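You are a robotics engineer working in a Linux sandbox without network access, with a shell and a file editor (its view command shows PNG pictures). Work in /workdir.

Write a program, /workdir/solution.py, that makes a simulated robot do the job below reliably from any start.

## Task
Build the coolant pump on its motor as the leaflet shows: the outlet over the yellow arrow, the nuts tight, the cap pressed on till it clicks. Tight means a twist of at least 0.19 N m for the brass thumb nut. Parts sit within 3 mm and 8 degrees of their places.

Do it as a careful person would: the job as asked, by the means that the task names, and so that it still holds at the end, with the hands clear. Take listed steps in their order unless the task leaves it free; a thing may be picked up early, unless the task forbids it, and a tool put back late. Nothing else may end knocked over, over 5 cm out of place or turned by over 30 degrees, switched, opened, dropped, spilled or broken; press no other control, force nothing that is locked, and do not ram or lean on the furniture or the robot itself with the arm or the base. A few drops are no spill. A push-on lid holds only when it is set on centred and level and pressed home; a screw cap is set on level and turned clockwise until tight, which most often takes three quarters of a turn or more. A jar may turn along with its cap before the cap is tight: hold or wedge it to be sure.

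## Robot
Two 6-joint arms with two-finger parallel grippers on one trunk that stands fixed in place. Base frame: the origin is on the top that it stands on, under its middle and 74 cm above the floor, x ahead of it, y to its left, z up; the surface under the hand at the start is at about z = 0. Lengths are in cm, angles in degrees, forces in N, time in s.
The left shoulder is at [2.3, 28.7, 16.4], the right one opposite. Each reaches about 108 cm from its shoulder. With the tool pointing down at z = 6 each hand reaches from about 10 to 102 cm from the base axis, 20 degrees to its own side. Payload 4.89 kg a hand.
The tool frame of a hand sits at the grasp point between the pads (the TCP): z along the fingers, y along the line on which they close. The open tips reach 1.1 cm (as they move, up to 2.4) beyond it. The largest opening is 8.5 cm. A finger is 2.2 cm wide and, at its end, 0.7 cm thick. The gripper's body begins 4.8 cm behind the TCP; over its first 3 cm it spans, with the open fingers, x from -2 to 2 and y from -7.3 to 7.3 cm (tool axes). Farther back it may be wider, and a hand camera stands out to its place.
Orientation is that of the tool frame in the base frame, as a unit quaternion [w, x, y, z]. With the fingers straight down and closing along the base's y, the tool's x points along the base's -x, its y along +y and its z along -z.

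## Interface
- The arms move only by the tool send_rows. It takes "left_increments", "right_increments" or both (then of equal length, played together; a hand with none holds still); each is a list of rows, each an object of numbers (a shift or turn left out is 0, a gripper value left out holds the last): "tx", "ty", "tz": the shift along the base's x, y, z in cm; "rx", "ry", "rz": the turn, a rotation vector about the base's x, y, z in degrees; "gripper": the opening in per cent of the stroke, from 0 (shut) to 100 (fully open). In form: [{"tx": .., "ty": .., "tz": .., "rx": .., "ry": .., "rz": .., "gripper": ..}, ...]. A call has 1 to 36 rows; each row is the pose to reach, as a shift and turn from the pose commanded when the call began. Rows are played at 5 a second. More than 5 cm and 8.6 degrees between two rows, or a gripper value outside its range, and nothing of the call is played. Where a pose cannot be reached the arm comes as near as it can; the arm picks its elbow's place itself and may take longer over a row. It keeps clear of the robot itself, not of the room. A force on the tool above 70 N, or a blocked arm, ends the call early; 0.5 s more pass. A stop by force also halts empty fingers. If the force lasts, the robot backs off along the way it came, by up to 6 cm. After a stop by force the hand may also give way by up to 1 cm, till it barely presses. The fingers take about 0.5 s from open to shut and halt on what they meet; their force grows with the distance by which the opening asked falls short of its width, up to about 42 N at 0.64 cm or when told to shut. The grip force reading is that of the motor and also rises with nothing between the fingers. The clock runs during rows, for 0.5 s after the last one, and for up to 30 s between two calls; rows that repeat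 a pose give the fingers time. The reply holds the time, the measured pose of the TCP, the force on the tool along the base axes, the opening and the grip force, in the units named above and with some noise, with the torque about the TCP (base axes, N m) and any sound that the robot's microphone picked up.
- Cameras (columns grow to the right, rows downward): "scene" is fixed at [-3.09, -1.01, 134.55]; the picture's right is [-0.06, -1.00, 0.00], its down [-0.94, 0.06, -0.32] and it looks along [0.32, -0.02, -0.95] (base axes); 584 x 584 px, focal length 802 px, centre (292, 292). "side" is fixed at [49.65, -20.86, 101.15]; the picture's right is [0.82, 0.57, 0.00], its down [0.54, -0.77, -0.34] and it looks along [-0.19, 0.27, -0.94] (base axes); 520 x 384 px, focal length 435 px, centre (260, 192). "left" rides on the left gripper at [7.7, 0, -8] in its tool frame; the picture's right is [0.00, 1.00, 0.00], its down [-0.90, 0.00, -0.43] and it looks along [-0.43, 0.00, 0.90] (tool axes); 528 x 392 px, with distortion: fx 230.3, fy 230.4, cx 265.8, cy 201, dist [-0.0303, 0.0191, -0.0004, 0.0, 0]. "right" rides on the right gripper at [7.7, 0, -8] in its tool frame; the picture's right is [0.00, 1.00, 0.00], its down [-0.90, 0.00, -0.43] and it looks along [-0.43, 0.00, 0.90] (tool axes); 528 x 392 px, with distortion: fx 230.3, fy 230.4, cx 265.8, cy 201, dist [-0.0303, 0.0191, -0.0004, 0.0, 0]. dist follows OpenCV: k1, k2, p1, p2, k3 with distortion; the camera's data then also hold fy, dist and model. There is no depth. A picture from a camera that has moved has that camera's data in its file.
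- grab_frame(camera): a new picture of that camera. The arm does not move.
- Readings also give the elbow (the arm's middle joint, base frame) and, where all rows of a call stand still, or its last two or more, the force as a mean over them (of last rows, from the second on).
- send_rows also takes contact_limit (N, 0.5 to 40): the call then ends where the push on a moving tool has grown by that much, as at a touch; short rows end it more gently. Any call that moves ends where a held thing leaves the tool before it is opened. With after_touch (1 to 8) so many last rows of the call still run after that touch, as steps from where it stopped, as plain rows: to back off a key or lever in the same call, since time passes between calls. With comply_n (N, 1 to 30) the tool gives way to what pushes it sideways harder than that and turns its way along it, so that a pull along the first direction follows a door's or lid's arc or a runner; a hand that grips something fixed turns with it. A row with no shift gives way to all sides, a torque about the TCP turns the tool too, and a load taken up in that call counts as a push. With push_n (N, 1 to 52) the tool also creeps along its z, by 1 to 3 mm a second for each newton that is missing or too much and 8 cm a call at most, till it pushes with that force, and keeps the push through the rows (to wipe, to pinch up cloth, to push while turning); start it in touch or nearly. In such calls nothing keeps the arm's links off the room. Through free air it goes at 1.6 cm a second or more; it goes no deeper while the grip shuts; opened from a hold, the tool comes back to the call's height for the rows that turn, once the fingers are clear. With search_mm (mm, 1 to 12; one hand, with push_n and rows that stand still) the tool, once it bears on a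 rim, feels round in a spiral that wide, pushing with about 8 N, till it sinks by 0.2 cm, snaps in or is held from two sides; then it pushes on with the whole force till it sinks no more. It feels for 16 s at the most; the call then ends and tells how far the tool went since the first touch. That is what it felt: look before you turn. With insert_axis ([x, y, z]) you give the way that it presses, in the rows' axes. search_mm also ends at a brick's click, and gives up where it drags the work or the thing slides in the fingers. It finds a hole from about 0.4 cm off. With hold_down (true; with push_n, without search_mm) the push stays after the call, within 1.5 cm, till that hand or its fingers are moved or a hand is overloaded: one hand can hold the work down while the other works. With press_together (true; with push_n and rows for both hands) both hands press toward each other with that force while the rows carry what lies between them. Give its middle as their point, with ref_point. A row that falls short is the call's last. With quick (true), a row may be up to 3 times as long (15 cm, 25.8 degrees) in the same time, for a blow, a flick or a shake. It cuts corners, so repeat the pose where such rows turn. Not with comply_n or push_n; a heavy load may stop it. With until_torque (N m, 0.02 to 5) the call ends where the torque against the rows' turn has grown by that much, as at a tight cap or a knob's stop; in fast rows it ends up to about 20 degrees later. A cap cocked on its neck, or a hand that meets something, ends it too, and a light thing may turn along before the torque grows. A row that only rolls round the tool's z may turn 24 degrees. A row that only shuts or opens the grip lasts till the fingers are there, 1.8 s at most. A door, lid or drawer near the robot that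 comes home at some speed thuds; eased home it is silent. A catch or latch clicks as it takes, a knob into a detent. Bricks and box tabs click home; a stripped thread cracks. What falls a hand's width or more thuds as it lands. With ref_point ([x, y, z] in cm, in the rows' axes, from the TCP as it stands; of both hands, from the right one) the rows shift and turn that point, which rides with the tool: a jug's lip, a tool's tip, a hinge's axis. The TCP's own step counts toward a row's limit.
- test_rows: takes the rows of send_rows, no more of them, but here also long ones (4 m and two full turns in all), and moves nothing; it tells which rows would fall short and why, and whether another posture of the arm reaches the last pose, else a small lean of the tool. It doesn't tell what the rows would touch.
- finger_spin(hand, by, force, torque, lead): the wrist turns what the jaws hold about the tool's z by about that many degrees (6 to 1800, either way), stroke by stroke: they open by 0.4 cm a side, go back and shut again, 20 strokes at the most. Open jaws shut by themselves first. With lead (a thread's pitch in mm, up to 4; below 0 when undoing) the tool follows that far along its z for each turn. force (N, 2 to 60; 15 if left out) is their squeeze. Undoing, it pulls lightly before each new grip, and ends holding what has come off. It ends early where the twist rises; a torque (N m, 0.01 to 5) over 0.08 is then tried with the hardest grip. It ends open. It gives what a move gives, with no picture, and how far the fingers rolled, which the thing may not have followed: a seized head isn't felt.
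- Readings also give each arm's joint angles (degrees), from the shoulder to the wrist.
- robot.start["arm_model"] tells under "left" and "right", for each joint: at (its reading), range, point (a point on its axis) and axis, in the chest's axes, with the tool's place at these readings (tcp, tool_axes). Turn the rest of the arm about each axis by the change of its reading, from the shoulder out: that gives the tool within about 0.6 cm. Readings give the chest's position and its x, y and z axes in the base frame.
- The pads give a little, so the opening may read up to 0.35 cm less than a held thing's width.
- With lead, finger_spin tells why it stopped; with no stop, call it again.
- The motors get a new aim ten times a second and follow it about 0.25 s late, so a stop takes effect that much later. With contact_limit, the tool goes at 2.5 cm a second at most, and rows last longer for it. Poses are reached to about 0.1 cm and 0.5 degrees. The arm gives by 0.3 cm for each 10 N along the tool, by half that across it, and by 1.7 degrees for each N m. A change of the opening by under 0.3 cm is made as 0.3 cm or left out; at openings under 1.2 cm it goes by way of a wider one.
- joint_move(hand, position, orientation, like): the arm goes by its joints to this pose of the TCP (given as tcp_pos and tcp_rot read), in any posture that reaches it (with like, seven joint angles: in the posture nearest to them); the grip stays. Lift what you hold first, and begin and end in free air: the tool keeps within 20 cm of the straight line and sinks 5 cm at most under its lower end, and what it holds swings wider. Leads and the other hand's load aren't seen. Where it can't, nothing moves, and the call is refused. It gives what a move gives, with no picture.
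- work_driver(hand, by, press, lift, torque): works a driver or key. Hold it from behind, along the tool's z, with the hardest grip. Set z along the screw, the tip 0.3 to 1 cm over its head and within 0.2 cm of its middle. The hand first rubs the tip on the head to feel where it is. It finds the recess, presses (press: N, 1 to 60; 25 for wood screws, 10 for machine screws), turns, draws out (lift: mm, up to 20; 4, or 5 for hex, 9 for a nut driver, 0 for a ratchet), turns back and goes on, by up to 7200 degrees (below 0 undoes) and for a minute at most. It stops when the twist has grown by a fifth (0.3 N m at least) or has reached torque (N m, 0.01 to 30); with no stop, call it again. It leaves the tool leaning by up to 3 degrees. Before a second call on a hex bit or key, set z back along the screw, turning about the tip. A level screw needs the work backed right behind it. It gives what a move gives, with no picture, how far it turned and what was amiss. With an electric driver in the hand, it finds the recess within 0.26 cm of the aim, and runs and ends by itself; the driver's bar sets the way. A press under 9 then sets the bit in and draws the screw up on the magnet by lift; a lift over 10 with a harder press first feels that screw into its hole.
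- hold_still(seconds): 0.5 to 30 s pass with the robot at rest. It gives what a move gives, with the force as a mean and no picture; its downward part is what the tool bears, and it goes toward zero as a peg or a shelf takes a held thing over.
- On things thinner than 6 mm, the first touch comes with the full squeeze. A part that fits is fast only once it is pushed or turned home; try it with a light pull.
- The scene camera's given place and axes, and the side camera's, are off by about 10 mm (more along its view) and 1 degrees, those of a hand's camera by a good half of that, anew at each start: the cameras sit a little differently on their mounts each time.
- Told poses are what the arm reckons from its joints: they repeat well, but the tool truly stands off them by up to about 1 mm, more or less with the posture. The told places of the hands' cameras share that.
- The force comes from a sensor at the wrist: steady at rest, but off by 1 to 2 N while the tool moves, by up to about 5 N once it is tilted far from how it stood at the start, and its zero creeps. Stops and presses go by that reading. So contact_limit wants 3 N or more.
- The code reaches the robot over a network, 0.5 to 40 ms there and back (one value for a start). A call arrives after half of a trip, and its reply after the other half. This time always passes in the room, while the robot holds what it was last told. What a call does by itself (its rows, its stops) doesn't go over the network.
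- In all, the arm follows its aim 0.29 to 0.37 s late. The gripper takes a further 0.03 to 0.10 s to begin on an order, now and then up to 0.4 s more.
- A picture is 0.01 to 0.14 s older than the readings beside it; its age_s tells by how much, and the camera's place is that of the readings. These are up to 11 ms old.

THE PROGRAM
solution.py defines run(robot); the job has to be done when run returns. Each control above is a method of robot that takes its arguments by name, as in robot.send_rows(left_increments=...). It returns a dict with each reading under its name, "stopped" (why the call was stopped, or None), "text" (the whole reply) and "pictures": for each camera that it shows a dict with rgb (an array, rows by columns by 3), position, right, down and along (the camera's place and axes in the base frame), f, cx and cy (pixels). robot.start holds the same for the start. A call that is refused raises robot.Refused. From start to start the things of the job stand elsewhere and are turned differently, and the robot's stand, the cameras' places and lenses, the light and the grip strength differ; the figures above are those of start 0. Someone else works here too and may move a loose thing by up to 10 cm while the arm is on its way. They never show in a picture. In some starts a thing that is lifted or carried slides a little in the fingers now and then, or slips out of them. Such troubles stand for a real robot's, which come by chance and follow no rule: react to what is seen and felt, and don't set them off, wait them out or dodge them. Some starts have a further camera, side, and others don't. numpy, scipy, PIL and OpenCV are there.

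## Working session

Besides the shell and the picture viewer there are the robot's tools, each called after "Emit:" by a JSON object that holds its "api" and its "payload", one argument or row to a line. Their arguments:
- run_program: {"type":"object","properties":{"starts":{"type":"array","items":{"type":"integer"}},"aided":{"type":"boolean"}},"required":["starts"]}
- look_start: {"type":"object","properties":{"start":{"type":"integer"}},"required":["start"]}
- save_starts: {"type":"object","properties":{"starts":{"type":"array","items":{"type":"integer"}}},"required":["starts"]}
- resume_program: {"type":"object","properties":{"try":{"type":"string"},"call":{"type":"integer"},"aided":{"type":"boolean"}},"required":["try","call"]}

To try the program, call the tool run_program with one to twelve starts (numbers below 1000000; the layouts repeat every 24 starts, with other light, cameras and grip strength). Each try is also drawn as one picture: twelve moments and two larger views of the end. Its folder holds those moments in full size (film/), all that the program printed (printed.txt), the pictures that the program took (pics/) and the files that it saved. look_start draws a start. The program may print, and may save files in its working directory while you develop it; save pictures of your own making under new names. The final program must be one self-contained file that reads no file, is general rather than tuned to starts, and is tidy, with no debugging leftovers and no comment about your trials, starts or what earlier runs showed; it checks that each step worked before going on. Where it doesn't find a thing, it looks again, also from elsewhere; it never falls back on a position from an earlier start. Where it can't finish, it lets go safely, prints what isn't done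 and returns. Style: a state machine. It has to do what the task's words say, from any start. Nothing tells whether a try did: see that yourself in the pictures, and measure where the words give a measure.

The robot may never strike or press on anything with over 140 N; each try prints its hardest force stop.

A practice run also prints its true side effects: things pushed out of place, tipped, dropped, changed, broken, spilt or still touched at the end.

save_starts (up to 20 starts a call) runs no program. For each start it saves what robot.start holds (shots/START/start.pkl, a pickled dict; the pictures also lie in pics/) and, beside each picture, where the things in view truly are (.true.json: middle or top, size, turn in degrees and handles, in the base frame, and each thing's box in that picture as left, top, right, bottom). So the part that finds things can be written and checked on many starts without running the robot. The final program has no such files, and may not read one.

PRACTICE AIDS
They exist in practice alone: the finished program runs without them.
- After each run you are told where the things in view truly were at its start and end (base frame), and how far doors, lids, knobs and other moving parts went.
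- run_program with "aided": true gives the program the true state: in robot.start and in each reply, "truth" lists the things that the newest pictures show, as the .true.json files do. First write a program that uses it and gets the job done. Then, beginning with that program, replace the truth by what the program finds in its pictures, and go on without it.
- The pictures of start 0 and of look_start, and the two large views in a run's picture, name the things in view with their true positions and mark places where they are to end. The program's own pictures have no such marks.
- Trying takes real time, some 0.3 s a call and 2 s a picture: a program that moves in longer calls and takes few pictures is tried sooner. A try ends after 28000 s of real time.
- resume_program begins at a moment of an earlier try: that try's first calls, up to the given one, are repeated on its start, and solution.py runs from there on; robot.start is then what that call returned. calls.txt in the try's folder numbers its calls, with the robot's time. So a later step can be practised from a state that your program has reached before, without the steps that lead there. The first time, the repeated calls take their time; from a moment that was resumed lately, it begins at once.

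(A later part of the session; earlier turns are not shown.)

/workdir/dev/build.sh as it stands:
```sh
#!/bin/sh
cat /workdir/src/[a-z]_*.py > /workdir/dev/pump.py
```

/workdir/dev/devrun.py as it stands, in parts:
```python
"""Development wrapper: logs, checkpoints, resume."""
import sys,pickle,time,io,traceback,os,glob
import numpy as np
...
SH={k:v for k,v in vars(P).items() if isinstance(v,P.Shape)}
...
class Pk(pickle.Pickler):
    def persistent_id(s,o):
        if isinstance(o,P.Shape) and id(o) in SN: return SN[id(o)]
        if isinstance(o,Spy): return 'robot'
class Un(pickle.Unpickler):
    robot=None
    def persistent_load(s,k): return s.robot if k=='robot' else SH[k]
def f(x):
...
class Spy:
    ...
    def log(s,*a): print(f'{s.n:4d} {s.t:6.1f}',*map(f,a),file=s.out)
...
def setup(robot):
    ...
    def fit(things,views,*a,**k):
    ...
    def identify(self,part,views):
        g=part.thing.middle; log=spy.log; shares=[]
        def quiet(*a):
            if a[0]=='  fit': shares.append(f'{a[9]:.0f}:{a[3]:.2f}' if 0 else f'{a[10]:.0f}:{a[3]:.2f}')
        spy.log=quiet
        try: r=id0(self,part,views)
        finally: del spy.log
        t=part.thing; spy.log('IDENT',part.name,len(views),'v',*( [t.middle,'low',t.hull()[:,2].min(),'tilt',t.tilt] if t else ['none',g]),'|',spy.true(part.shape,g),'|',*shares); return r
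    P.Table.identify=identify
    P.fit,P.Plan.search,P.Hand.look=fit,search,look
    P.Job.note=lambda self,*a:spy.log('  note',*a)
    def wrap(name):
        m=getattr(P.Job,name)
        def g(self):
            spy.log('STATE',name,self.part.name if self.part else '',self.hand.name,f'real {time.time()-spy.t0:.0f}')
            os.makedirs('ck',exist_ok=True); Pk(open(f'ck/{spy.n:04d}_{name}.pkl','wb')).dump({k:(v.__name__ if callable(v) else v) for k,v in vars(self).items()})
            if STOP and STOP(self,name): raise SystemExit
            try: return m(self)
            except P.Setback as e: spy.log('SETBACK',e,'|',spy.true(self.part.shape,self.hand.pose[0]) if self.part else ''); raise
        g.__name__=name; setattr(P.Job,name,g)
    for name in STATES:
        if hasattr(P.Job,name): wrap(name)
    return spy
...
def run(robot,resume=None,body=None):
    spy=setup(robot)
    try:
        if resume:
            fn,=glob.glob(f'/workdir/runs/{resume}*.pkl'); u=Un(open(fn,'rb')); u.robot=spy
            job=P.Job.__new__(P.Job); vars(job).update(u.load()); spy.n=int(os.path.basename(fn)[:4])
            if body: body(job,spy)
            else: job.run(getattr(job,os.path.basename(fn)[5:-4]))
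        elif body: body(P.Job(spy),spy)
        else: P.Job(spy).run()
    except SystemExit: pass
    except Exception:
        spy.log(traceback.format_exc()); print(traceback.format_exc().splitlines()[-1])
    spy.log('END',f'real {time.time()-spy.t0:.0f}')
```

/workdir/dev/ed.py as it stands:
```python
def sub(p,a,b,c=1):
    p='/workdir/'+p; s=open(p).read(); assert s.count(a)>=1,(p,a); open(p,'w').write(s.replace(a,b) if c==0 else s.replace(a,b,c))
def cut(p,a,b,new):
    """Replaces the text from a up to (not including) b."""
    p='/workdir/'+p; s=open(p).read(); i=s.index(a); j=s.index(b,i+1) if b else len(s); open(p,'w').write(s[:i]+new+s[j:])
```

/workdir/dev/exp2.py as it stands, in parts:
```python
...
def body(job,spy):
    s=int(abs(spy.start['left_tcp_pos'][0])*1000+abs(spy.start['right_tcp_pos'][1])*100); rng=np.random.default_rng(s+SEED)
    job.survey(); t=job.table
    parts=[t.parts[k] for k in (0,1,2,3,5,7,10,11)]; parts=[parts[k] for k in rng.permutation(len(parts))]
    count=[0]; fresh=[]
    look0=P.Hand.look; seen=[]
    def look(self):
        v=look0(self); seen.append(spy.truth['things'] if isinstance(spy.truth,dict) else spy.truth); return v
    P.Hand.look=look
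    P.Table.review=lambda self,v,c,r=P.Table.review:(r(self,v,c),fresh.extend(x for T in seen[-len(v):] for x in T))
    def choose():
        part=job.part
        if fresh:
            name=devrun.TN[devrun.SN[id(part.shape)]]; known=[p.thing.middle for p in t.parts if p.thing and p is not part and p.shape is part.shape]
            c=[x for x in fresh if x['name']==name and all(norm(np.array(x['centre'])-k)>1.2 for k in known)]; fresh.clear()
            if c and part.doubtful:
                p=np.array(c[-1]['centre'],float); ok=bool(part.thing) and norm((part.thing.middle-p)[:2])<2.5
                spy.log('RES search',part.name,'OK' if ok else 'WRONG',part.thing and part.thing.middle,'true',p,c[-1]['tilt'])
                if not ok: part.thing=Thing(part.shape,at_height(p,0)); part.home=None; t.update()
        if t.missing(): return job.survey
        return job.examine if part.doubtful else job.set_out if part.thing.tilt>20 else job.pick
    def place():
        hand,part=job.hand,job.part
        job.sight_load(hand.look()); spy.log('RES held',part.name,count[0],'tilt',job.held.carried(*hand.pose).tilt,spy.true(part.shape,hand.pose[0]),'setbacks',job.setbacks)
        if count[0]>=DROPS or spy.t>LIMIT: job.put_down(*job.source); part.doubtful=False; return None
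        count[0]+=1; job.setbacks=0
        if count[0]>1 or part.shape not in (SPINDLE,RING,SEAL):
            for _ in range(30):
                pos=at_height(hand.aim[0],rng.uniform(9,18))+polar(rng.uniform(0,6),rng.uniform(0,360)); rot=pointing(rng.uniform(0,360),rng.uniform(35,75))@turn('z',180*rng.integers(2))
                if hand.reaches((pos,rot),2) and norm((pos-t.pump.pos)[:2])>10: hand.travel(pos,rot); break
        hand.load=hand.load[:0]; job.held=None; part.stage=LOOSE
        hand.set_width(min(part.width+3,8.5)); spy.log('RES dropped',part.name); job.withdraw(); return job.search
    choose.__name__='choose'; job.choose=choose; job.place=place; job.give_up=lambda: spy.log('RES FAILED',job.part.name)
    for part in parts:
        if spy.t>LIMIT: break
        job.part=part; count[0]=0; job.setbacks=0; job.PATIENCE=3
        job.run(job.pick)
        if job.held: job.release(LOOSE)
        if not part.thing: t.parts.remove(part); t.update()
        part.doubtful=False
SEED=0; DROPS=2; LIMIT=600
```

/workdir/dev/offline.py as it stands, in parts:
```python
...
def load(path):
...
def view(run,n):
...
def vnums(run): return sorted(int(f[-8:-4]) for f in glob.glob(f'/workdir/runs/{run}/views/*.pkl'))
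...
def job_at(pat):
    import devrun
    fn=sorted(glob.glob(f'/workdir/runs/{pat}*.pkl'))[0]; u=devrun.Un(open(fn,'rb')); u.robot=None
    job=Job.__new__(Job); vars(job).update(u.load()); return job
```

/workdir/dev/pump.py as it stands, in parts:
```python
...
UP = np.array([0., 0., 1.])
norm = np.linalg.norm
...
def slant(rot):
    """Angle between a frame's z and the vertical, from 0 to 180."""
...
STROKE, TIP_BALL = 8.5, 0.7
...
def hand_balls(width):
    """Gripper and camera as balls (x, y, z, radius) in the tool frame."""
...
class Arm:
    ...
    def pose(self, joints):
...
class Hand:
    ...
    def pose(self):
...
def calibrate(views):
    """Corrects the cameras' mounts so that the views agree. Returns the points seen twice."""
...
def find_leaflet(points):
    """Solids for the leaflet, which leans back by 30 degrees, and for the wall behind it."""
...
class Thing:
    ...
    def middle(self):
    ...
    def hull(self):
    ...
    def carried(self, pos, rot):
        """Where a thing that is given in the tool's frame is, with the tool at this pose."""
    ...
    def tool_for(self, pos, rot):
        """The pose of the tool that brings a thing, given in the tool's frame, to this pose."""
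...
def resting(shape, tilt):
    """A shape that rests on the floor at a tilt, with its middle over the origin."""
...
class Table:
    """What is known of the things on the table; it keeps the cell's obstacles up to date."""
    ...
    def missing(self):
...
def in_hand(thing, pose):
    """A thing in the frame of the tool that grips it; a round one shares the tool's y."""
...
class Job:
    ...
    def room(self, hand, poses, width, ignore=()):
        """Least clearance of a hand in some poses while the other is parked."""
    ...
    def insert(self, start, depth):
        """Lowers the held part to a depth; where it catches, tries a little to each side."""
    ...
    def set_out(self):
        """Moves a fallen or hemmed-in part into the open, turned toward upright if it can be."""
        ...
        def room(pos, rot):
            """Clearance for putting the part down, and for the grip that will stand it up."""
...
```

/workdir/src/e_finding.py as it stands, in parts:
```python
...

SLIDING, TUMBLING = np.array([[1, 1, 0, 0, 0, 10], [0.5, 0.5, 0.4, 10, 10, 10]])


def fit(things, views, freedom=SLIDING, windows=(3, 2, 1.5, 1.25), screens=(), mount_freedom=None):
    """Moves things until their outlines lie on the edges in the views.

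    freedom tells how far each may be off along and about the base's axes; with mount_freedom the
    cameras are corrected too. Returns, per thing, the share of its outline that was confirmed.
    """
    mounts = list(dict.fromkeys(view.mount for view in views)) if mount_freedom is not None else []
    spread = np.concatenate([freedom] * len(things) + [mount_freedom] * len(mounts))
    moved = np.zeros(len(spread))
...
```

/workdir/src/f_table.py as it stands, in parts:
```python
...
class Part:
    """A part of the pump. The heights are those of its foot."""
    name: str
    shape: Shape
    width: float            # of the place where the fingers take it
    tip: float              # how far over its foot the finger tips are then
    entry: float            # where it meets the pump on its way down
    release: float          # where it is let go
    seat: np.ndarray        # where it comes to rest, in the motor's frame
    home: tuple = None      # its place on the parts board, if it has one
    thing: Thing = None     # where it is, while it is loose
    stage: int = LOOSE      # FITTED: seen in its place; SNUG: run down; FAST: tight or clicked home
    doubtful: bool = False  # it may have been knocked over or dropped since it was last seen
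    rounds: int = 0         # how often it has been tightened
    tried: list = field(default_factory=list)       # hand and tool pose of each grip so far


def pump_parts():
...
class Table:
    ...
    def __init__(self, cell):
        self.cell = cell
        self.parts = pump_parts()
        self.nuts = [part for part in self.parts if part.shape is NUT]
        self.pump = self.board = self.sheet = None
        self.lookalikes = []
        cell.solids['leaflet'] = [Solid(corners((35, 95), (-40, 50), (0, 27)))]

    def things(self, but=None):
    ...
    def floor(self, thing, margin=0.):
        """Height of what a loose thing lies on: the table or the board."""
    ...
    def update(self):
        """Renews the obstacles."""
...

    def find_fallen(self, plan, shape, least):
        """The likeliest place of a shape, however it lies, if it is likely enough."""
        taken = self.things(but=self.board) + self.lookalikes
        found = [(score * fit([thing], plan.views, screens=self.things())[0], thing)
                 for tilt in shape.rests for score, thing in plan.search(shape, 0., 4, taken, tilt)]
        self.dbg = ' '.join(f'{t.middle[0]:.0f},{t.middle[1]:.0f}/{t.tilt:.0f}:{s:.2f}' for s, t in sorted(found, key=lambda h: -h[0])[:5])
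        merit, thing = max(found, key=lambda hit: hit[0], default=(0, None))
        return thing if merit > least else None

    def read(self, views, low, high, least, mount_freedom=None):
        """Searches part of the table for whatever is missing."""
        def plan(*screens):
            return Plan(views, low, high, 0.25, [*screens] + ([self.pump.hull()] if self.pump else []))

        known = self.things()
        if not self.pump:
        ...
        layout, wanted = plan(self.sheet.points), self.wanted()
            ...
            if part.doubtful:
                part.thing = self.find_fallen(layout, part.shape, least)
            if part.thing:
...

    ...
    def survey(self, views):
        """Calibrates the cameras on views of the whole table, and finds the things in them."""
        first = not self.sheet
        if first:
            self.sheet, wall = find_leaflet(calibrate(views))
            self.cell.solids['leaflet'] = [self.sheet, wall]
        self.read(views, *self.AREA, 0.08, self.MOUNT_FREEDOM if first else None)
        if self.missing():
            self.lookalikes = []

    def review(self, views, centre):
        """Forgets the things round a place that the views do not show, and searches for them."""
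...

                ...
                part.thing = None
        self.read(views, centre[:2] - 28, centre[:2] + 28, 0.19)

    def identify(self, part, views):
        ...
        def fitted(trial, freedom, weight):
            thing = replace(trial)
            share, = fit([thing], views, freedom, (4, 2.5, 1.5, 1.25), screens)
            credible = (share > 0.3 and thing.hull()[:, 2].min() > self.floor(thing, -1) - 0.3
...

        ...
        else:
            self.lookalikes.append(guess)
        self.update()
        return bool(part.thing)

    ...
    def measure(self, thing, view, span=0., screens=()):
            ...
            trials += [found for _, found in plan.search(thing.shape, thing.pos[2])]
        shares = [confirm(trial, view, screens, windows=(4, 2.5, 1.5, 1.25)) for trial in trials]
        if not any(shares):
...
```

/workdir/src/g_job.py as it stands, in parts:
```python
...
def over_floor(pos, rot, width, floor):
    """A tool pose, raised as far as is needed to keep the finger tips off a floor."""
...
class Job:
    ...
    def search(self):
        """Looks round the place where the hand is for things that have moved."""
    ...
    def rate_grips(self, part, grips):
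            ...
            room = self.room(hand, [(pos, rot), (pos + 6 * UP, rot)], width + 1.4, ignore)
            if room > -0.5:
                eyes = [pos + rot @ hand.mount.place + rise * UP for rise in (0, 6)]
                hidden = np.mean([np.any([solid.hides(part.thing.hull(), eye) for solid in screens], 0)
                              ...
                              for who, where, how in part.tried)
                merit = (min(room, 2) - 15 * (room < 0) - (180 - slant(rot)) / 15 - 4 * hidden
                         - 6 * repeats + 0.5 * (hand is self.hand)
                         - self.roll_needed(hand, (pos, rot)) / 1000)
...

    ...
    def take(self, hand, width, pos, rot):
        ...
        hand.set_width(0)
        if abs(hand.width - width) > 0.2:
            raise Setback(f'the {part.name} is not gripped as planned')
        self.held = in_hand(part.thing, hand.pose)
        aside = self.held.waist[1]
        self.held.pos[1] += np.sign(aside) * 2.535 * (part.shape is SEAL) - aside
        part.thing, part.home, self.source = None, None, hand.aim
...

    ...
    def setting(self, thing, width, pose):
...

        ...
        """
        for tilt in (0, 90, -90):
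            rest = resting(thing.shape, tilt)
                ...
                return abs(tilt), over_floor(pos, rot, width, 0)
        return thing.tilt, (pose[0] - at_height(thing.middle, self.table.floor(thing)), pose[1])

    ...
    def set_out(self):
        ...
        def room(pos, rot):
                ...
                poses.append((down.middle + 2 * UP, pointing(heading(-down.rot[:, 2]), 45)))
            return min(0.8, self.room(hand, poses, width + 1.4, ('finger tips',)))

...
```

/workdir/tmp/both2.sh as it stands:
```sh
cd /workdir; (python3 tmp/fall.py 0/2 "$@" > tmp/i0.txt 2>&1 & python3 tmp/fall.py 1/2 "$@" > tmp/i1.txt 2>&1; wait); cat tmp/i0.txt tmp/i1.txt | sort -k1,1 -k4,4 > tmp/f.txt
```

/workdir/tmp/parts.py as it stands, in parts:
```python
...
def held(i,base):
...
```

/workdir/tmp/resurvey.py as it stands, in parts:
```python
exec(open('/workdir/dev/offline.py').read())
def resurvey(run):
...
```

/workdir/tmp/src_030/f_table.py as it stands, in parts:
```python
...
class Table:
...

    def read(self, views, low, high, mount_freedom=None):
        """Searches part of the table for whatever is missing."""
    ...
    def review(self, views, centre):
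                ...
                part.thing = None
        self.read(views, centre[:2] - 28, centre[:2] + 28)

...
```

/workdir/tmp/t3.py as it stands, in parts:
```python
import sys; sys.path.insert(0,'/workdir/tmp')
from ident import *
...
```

```bash
cd /workdir && cat > tmp/e.py <<'E'
exec(open('/workdir/dev/ed.py').read())
F,G='src/f_table.py','src/g_job.py'
cut(F,"    def find_fallen(","    def read(",'''    def find_fallen(self, plan, part):
        """The likeliest place of a part, however it lies.

        A place counts for less if it looked the same at the start, or has been tried in vain.
        """
        def merit(score, thing):
            now, = fit([thing], plan.views, TUMBLING, WIDE, self.things())
            before, = fit([replace(thing)], self.first_views, TUMBLING / 10, (1.5,), self.things())
            misses = sum(norm((thing.middle - place)[:2]) < 3 for place in part.misses)
            self.dbg.append((score * (now - 0.6 * before) * 0.3 ** misses, f'{thing.middle[0]:.0f},{thing.middle[1]:.0f}/{thing.tilt:.0f}:{score:.2f}*({now:.2f}-{before:.2f})'.replace('0.', '.')))
            return score * (now - 0.6 * before) * 0.3 ** misses

        self.dbg = []
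        found = [(merit(score, thing), thing) for tilt in part.shape.rests
                 for score, thing in plan.search(part.shape, 0., 4, self.things(but=self.board), tilt)]
        d = sorted(self.dbg)[::-1]; xy = lambda s: np.array(eval(s.split('/')[0])); d = d[:1] + [x for x in d if norm(xy(x[1]) - xy(d[0][1])) > 2.5][:1]
        self.dbg = ' '.join(f'{m:.2f} {s}' for m, s in d)
        best, thing = max(found, key=lambda hit: hit[0], default=(0, None))
        return thing if best > 0.1 else None

''')
sub(F,"def read(self, views, low, high, least, mount_freedom=None)","def read(self, views, low, high, mount_freedom=None)")
sub(F,"self.find_fallen(layout, part.shape, least)","self.find_fallen(layout, part)")
cut(F,"        first = not self.sheet\n","    def review(","""        first = not self.sheet
        if first:
            self.sheet, wall = find_leaflet(calibrate(views))
            self.cell.solids['leaflet'], self.first_views = [self.sheet, wall], views
        self.read(views, *self.AREA, self.MOUNT_FREEDOM if first else None)

""")
sub(F,"centre[:2] + 28, 0.19)","centre[:2] + 28)")
sub(F,"        self.lookalikes = []\n","        self.first_views = []\n")
sub(F,"            self.lookalikes.append(guess)\n","            part.misses.append(guess.middle)\n")
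sub(F,"of each grip so far\n","of each grip so far\n    misses: list = field(default_factory=list)      # places where it seemed to be, but was not\n")
sub(F,"fit([thing], views, freedom, (4, 2.5, 1.5, 1.25), screens)","fit([thing], views, freedom, WIDE, screens)")
sub(F,"windows=(4, 2.5, 1.5, 1.25)","windows=WIDE")
sub('src/e_finding.py',"""[0.5, 0.5, 0.4, 10, 10, 10]])
""","""[0.5, 0.5, 0.4, 10, 10, 10]])
NARROW, WIDE = (3, 2, 1.5, 1.25), (4, 2.5, 1.5, 1.25)       # pixels searched, round by round
""")
sub('src/e_finding.py',"windows=(3, 2, 1.5, 1.25)","windows=NARROW")
sub(G,"""        if abs(hand.width - width) > 0.2:
""","""        if abs(hand.width - width) > 0.2:
            if not part.home:
                part.misses.append(part.thing.middle)
                part.thing = None
""")
sub('dev/offline.py',"vars(job).update(u.load()); return job","""vars(job).update(u.load())
    for p in job.table.parts: vars(p).setdefault('tried',[]); vars(p).setdefault('misses',[])
    run=pat.split('/')[0]; c=sorted(int(os.path.basename(f)[:4]) for f in glob.glob(f'/workdir/runs/{run}/ck/*.pkl'))[1]
    job.table.first_views=[view(run,m) for m in vnums(run) if m<=c]
    for v in job.table.first_views: v.mount=min(job.cell.hands,key=lambda h:norm(h.mount.axes-v.mount.axes)+norm(h.mount.place-v.mount.place)).mount
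    return job""")
sub('dev/offline.py',"import sys,pickle","import os,sys,pickle")
sub('dev/devrun.py',"        if isinstance(o,Spy): return 'robot'\n","        if isinstance(o,Spy): return 'robot'\n        if isinstance(o,P.View): return 'view'\n")
sub('dev/devrun.py',"return s.robot if k=='robot' else SH[k]","return s.robot if k=='robot' else None if k=='view' else SH[k]")
E
python3 tmp/e.py && sh dev/build.sh && time sh tmp/both2.sh; cut -c1-3 tmp/f.txt | uniq -c; sed 's/ c[0-9,-]* / /' tmp/f.txt | awk '/^BAD/ || /spindle|strainer|ring|seal/'
```

```text
     16 BAD
     27 ok 
BAD 17 513 cap T46,-16,6/0 | 0.46 51,-14/2:.93*(.49-.00) 0.15 57,-2/169:.65*(.38-.25)
BAD 2 215 cap T20,-24,6/0 | 0.49 17,-30/5:.89*(.55-.00)
BAD 5 218 cap T31,-18,6/0 | 0.63 28,-31/170:.93*(.68-.00) 0.04 57,-15/172:.13*(.52-.30)
BAD 5 351 mb nut 1 T42,1,1/0 | 0.34 43,-8/4:.66*(.52-.00) 0.11 54,-17/74:.62*(.42-.42)
BAD 7 303 mb nut 1 T29,-2,6/0 | 0.52 29,-10/10:.69*(.76-.00) 0.13 39,5/75:.55*(.50-.44)
BAD 19 570 r casing T52,27,7/0 | 0.52 62,20/178:.83*(.63-.00) 0.07 25,24/11:.44*(.15-.00)
BAD 17 86 seal T19,2,2/0 | 0.02 33,14/15:.13*(.23-.19) 0.01 43,19/4:.07*(.25-.17)
BAD 19 389 seal T38,12,2/0 | 0.01 60,1/10:.07*(.21-.10) 0.00 58,5/3:.11*(.21-.27)
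BAD 7 126 seal T14,3,2/0 | 0.01 39,9/10:.12*(.21-.19) 0.00 33,-11/3:.06*(.07-.04)
BAD 7 90 seal T15,3,2/0 | 0.01 40,8/13:.11*(.23-.22) 0.01 43,4/2:.04*(.27-.11)
BAD 9 536 seal T34,32,2/0 | 0.03 56,7/13:.11*(.44-.28) 0.01 56,39/15:.13*(.26-.24)
BAD 17 197 spindle T10,8,3/0 | 0.31 22,4/90:.61*(.81-.50) 0.25 10,8/1:.66*(.89-.86)
BAD 17 237 spindle T17,13,0/90 | 0.32 21,-1/88:.64*(.75-.41) 0.26 17,13/95:.72*(.36-.00)
BAD 5 560 strainer T53,25,1/0 | 0.42 47,28/174:.58*(.71-.00) 0.16 55,12/111:.63*(.51-.43)
BAD 7 424 strainer T29,17,1/0 | 0.34 24,21/175:.59*(.57-.00) 0.23 29,-9/78:.61*(.39-.00)
BAD 2 555 ust ring T39,27,5/180 | 0.52 66,32/8:.89*(.69-.18) 0.18 52,25/69:.81*(.52-.50)
ok  17 124 seal T2,-7,0/0 | 0.68 2,-7/1:.69*(1.00-.02) 0.02 33,17/6:.13*(.21-.12)
ok  19 435 seal T30,17,0/0 | 0.89 30,17/1:.89*(1.00-.01) 0.02 32,12/5:.15*(.15-.05)
ok  9 579 seal T36,34,1/9 | 0.53 36,34/8:.83*(.71-.11) 0.02 55,39/14:.15*(.27-.24)
ok  9 135 spindle T34,42,1/90 | 0.62 35,42/87:.80*(.83-.08) 0.17 39,48/103:.74*(.41-.30)
ok  9 91 spindle T35,43,3/0 | 0.24 35,43/1:.68*(.89-.89) 0.06 54,26/4:.44*(.31-.28)
ok  12 189 strainer T28,13,1/180 | 0.34 28,13/177:.54*(.63-.01) 0.16 44,-16/66:.66*(.38-.23)
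ok  17 328 strainer T42,-12,1/0 | 0.46 43,-12/1:.69*(.66-.00) 0.18 35,11/111:.55*(.59-.43)
ok  17 370 strainer T39,-11,1/180 | 0.37 39,-11/175:.59*(.63-.00) 0.16 30,14/77:.57*(.43-.27)
ok  19 128 strainer T44,9,1/72 | 0.33 44,9/76:.63*(.52-.00) 0.14 56,2/106:.54*(.44-.30)
ok  19 84 strainer T45,2,1/72 | 0.42 45,2/76:.66*(.64-.00) 0.23 56,-27/81:.62*(.52-.26)
ok  5 484 strainer T53,25,1/0 | 0.43 51,25/77:.68*(.69-.09) 0.15 55,12/105:.59*(.44-.32)
ok  12 129 ust ring T31,30,0/180 | 0.62 31,30/5:.90*(.69-.00) 0.26 31,13/77:.83*(.51-.33)
ok  12 88 ust ring T24,13,0/0 | 0.68 24,13/2:.90*(.76-.00) 0.24 31,13/68:.81*(.53-.38)
ok  2 402 ust ring T36,28,1/180 | 0.39 36,28/4:.73*(.65-.20) 0.25 51,25/74:.77*(.55-.38)
real	1m9.168s
user	2m14.634s
sys	0m0.376s
```

```bash
cd /workdir && cat > tmp/e.py <<'E'
exec(open('/workdir/dev/ed.py').read())
F,G='src/f_table.py','src/g_job.py'
sub(F,"""            now, = fit([thing], plan.views""","""            thing.pos = thing.pos + self.floor(thing) * UP
            now, = fit([thing], plan.views""")
E
python3 tmp/e.py && sh dev/build.sh && sh tmp/both2.sh; cut -c1-3 tmp/f.txt | uniq -c; sed 's/ c[0-9,-]* / /' tmp/f.txt | awk '/spindle|seal|ust ring/'
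```

```text
     11 BAD
     32 ok 
BAD 17 197 spindle T10,8,3/0 | 0.31 22,4/90:.61*(.81-.50) 0.26 10,8/1:.66*(.91-.85)
BAD 17 237 spindle T17,13,0/90 | 0.32 21,-1/88:.64*(.75-.41) 0.26 17,13/95:.72*(.36-.00)
BAD 2 555 ust ring T39,27,5/180 | 0.52 66,32/8:.89*(.69-.18) 0.18 52,25/69:.81*(.52-.50)
ok  17 124 seal T2,-7,0/0 | 0.68 2,-7/1:.69*(1.00-.02) 0.02 33,17/6:.13*(.21-.12)
ok  17 86 seal T19,2,2/0 | 0.55 19,2/1:.81*(.95-.45) 0.02 33,14/15:.13*(.23-.19)
ok  19 389 seal T38,12,2/0 | 0.63 37,12/1:.85*(.99-.40) 0.01 60,1/10:.07*(.21-.10)
ok  19 435 seal T30,17,0/0 | 0.89 30,17/1:.89*(1.00-.01) 0.02 32,12/5:.15*(.15-.05)
ok  7 126 seal T14,3,2/0 | 0.53 14,3/0:.80*(.92-.42) 0.01 39,9/10:.12*(.21-.19)
ok  7 90 seal T15,3,2/0 | 0.51 14,3/1:.80*(.93-.48) 0.01 40,8/13:.11*(.23-.22)
ok  9 536 seal T34,32,2/0 | 0.54 34,32/1:.77*(.95-.40) 0.03 56,7/13:.11*(.44-.28)
ok  9 579 seal T36,34,1/9 | 0.65 36,34/11:.83*(.85-.11) 0.02 55,39/14:.15*(.27-.24)
ok  9 135 spindle T34,42,1/90 | 0.62 35,42/89:.80*(.83-.08) 0.17 39,48/103:.74*(.41-.30)
ok  9 91 spindle T35,43,3/0 | 0.26 35,43/1:.68*(.90-.87) 0.06 54,26/4:.44*(.31-.28)
ok  12 129 ust ring T31,30,0/180 | 0.62 31,30/5:.90*(.69-.00) 0.26 31,13/77:.83*(.51-.33)
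ok  12 88 ust ring T24,13,0/0 | 0.68 24,13/2:.90*(.76-.00) 0.24 31,13/68:.81*(.53-.38)
ok  2 402 ust ring T36,28,1/180 | 0.42 36,28/4:.73*(.68-.18) 0.25 51,25/74:.77*(.55-.38)
```

```bash
cd /workdir && cat > tmp/e.py <<'E'
exec(open('/workdir/dev/ed.py').read())
X='dev/exp2.py'
cut(X,"    count=[0]; fresh=[]","        if t.missing(): return job.survey","""    count=[0]
    def choose():
        part=job.part
""")
sub(X,"job.PATIENCE=3","job.PATIENCE=5")
sub(X,"SEED=0; DROPS=2; LIMIT=600","SEED=1; DROPS=2; LIMIT=800")
sub(X,"norm((pos-t.pump.pos)[:2])>10","norm((pos-t.pump.pos)[:2])>8")
sub(X,"part.doubtful=False; return None","part.doubtful=False; return None")
sub('dev/devrun.py',"    P.Table.identify=identify\n","""    P.Table.identify=identify
    ff0=P.Table.find_fallen
    def ff(self,plan,part):
        spy.log=lambda *a:None
        try: r=ff0(self,plan,part)
        finally: del spy.log
        spy.log('FALLEN',part.name,self.dbg); return r
    P.Table.find_fallen=ff
""")
E
python3 tmp/e.py && sh dev/build.sh && cat solution.py && cat > tmp/t4.py <<'E'
"""Dry run of set_out's planning at saved moments."""
import sys; sys.path.insert(0,'/workdir/tmp')
from fall import *
import pump as P
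class Done(Exception): pass
for d in sorted(glob.glob('/workdir/runs/030_*')):
    run=os.path.basename(d); seen=set()
    for f in sorted(glob.glob(d+'/ck/*_set_upright.pkl')):
        job=job_at(f'{run}/ck/{os.path.basename(f)[:4]}_set_upright'); part=job.part; th=part.thing; job.table.update(); key=(part.name,tuple(th.middle[:2].round()))
        if key in seen: continue
        seen.add(key); info=[]
        def take(hand,width,pos,rot):
            job.hand=hand; job.held=in_hand(th,(pos,rot)); job.source=(pos,rot); part.thing=None; job.table.update(); info.append(f'{hand.name[0]} w{width} pitch{180-slant(rot):.0f}')
        def put(pos,rot):
            dn=job.held.carried(pos,rot); info.append(f'-> t{dn.tilt:.0f} at {pos[0]:.0f},{pos[1]:.0f} pitch{180-slant(rot):.0f} low{dn.hull()[:,2].min():.2f} room{job.room(job.hand,[(pos,rot)],part.width+1,("finger tips",)):.1f}')
        job.take,job.put_down=take,put; t0=time.time()
        try: job.set_out()
        except Setback as e: info.append(str(e))
        print(run[9:],part.name[-7:],f'{th.middle[0]:.0f},{th.middle[1]:.0f} t{th.tilt:.0f}',*info,f'{time.time()-t0:.0f}s')
E
python3 tmp/t4.py
```

```text
import sys; sys.path.insert(0,'/workdir/dev')
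import devrun,exp2
def run(robot): devrun.run(robot,body=exp2.body)
12 trainer 28,13 t180 l w2.1 pitch45 -> t90 at 33,-25 pitch45 low0.67 room0.7 1s
12 trainer 22,30 t72 r w2.1 pitch0 -> t72 at 19,30 pitch0 low0.01 room1.5 0s
12 trainer 18,30 t72 r w2.1 pitch22 -> t0 at 35,-25 pitch50 low-0.00 room0.7 0s
12 trainer 19,30 t72 r w2.1 pitch22 -> t0 at 17,32 pitch50 low-0.00 room0.7 0s
12 b nut 1 44,-12 t45 r w2.43 pitch22 -> t0 at 51,-27 pitch23 low-0.00 room2.8 0s
17 spindle 17,13 t90 r w0.8 pitch35 -> t0 at 21,-25 pitch55 low-0.00 room-0.1 0s
17 trainer 39,-11 t180 r w2.1 pitch45 -> t90 at 41,-10 pitch45 low0.67 room1.3 1s
17 trainer 40,-6 t72 r w2.1 pitch22 -> t0 at 39,-5 pitch50 low0.00 room0.7 0s
17 trainer 39,-6 t72 r w2.1 pitch45 -> t0 at 40,-7 pitch27 low-0.00 room1.2 0s
17 cap 35,-12 t87 l w2.72 pitch22 -> t87 at 48,-18 pitch22 low-0.11 room1.5 0s
19 trainer 45,2 t72 r w2.1 pitch45 -> t0 at 42,-3 pitch27 low0.00 room2.8 0s
19 trainer 44,9 t72 r w2.1 pitch22 -> t0 at 49,16 pitch50 low-0.00 room0.7 0s
19 mpeller 22,24 t69 r w4.17 pitch22 -> t0 at 21,24 pitch47 low-0.00 room1.6 0s
19  casing 51,26 t68 r w5.7 pitch45 -> t0 at 51,27 pitch23 low-0.00 room4.1 0s
2 cap 17,-30 t176 l w2.72 pitch45 -> t90 at 20,-31 pitch44 low0.00 room1.7 1s
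2 cap 19,-30 t90 l w2.72 pitch45 -> t0 at 23,-31 pitch45 low0.26 room1.3 0s
2 cap 35,-52 t86 r w2.72 pitch45 -> t0 at 34,-34 pitch41 low0.22 room2.3 0s
22  casing 39,34 t180 r w5.7 pitch45 -> t90 at 22,24 pitch45 low0.00 room2.2 1s
22  casing 51,35 t68 l w5.7 pitch45 -> t0 at 51,33 pitch23 low-0.00 room5.0 0s
22 cap 34,-42 t86 r w2.72 pitch45 -> t0 at 42,-34 pitch41 low0.23 room2.2 0s
5 cap 27,-12 t178 r w2.72 pitch45 -> t90 at 34,-25 pitch45 low-0.00 room1.5 1s
5 cap 31,-18 t90 r w2.72 pitch35 -> t0 at 34,-23 pitch55 low0.33 room-1.0 0s
5 trainer 51,25 t74 r w2.1 pitch45 -> t0 at 45,27 pitch29 low0.00 room3.3 0s
5 trainer 47,28 t180 r w2.1 pitch45 -> t90 at 44,26 pitch45 low0.67 room1.3 1s
5 trainer 46,27 t72 r w2.1 pitch22 -> t0 at 38,32 pitch50 low-0.00 room0.7 0s
7 mpeller 9,25 t69 r w4.17 pitch45 -> t0 at 15,24 pitch24 low0.00 room3.9 0s
7 trainer 24,21 t180 r w2.1 pitch35 -> t90 at 14,24 pitch55 low0.85 room-1.1 1s
7 trainer 31,27 t180 r w2.1 pitch45 -> t90 at 14,27 pitch45 low0.67 room1.1 1s
9 spindle 35,42 t91 l w5.6 pitch0 -> t91 at 22,12 pitch0 low0.08 room2.1 0s
9 spindle 34,42 t91 l w5.6 pitch0 -> t91 at 22,12 pitch0 low0.08 room2.1 0s
9 cap 32,8 t86 l w2.72 pitch0 -> t86 at 31,6 pitch0 low-0.10 room2.3 0s
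9 cap 34,3 t90 l w2.72 pitch45 -> t0 at 36,2 pitch45 low0.26 room0.9 0s
9 cap 52,-4 t93 no hand can take the cap 0s
9  casing 1,26 t68 r w5.7 pitch22 -> t0 at 15,27 pitch46 low-0.00 room1.0 0s
```

```bash
cd /workdir && cat > tmp/e.py <<'E'
exec(open('/workdir/dev/ed.py').read())
F,G='src/f_table.py','src/g_job.py'
sub(G,"            if room > -0.5:\n","            if room > -1.5:\n")
sub(G,"merit = (min(room, 2) - 15 * (room < 0) - (180","merit = ((min(room, 2) if room > 0 else 8 * room - 12) - (180")
sub(G,"""(180 - slant(rot)) / 15 - 4 * hidden
                         - 6 * repeats + 0.5""","""(180 - slant(rot)) / 15
                         - 4 * hidden - 6 * repeats + 0.5""")
cut(G,"        for tilt in (0, 90, -90):","        return thing.tilt, (pose[0]","""        body = hand_balls(width)
        body = body[body[:, 3] > TIP_BALL]
        for tilt in (0, 90, -90):
            rest = resting(thing.shape, tilt)
            pos, rot = over_floor(*in_hand(thing, pose).tool_for(rest.pos, rest.rot), width, 0)
            clear = (pos[2] + body[:, :3] @ rot[2] - body[:, 3]).min() > 0.2
            if abs(tilt) < thing.tilt - 20 and slant(rot) > 120 and clear:
                return abs(tilt), (pos, rot)
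""")
E
python3 tmp/e.py && sh dev/build.sh && python3 tmp/t4.py | grep -v "pitch45 ->"
```

```text
12 trainer 22,30 t72 r w2.1 pitch0 -> t72 at 19,30 pitch0 low0.01 room1.5 0s
12 trainer 18,30 t72 r w2.1 pitch22 -> t0 at 35,-25 pitch50 low-0.00 room0.7 0s
12 trainer 19,30 t72 r w2.1 pitch22 -> t0 at 17,32 pitch50 low-0.00 room0.7 0s
12 b nut 1 44,-12 t45 r w2.43 pitch22 -> t0 at 51,-27 pitch23 low-0.00 room2.8 0s
17 spindle 17,13 t90 r w0.8 pitch35 -> t0 at 14,-15 pitch55 low-0.00 room1.6 0s
17 trainer 40,-6 t72 r w2.1 pitch22 -> t0 at 39,-5 pitch50 low0.00 room0.7 0s
17 cap 35,-12 t87 l w2.72 pitch22 -> t87 at 48,-18 pitch22 low-0.11 room1.5 0s
19 trainer 44,9 t72 r w2.1 pitch22 -> t0 at 49,16 pitch50 low-0.00 room0.7 0s
19 mpeller 22,24 t69 r w4.17 pitch22 -> t0 at 21,24 pitch47 low-0.00 room1.6 0s
5 cap 31,-18 t90 r w2.72 pitch35 -> t0 at 32,-17 pitch55 low0.33 room0.9 0s
5 trainer 46,27 t72 r w2.1 pitch22 -> t0 at 38,32 pitch50 low-0.00 room0.7 0s
7 trainer 24,21 t180 r w2.1 pitch35 -> t90 at 14,24 pitch55 low0.87 room1.8 1s
9 spindle 35,42 t91 l w5.6 pitch0 -> t91 at 22,12 pitch0 low0.08 room2.1 0s
9 spindle 34,42 t91 l w5.6 pitch0 -> t91 at 22,12 pitch0 low0.08 room2.1 0s
9 cap 32,8 t86 l w2.72 pitch0 -> t86 at 31,6 pitch0 low-0.10 room2.3 0s
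9 cap 52,-4 t93 l w1.75 pitch22 -> t93 at 51,-15 pitch22 low-0.08 room3.3 0s
9  casing 1,26 t68 r w5.7 pitch22 -> t0 at 15,27 pitch46 low-0.00 room1.0 0s
```

```bash
cd /workdir && sed -i 's/return min(0.8, self.room(hand, poses, width + 1.4/return min(0.6, self.room(hand, poses, width + 1.4/' src/g_job.py && sh dev/build.sh
```

```text
(no output)
```

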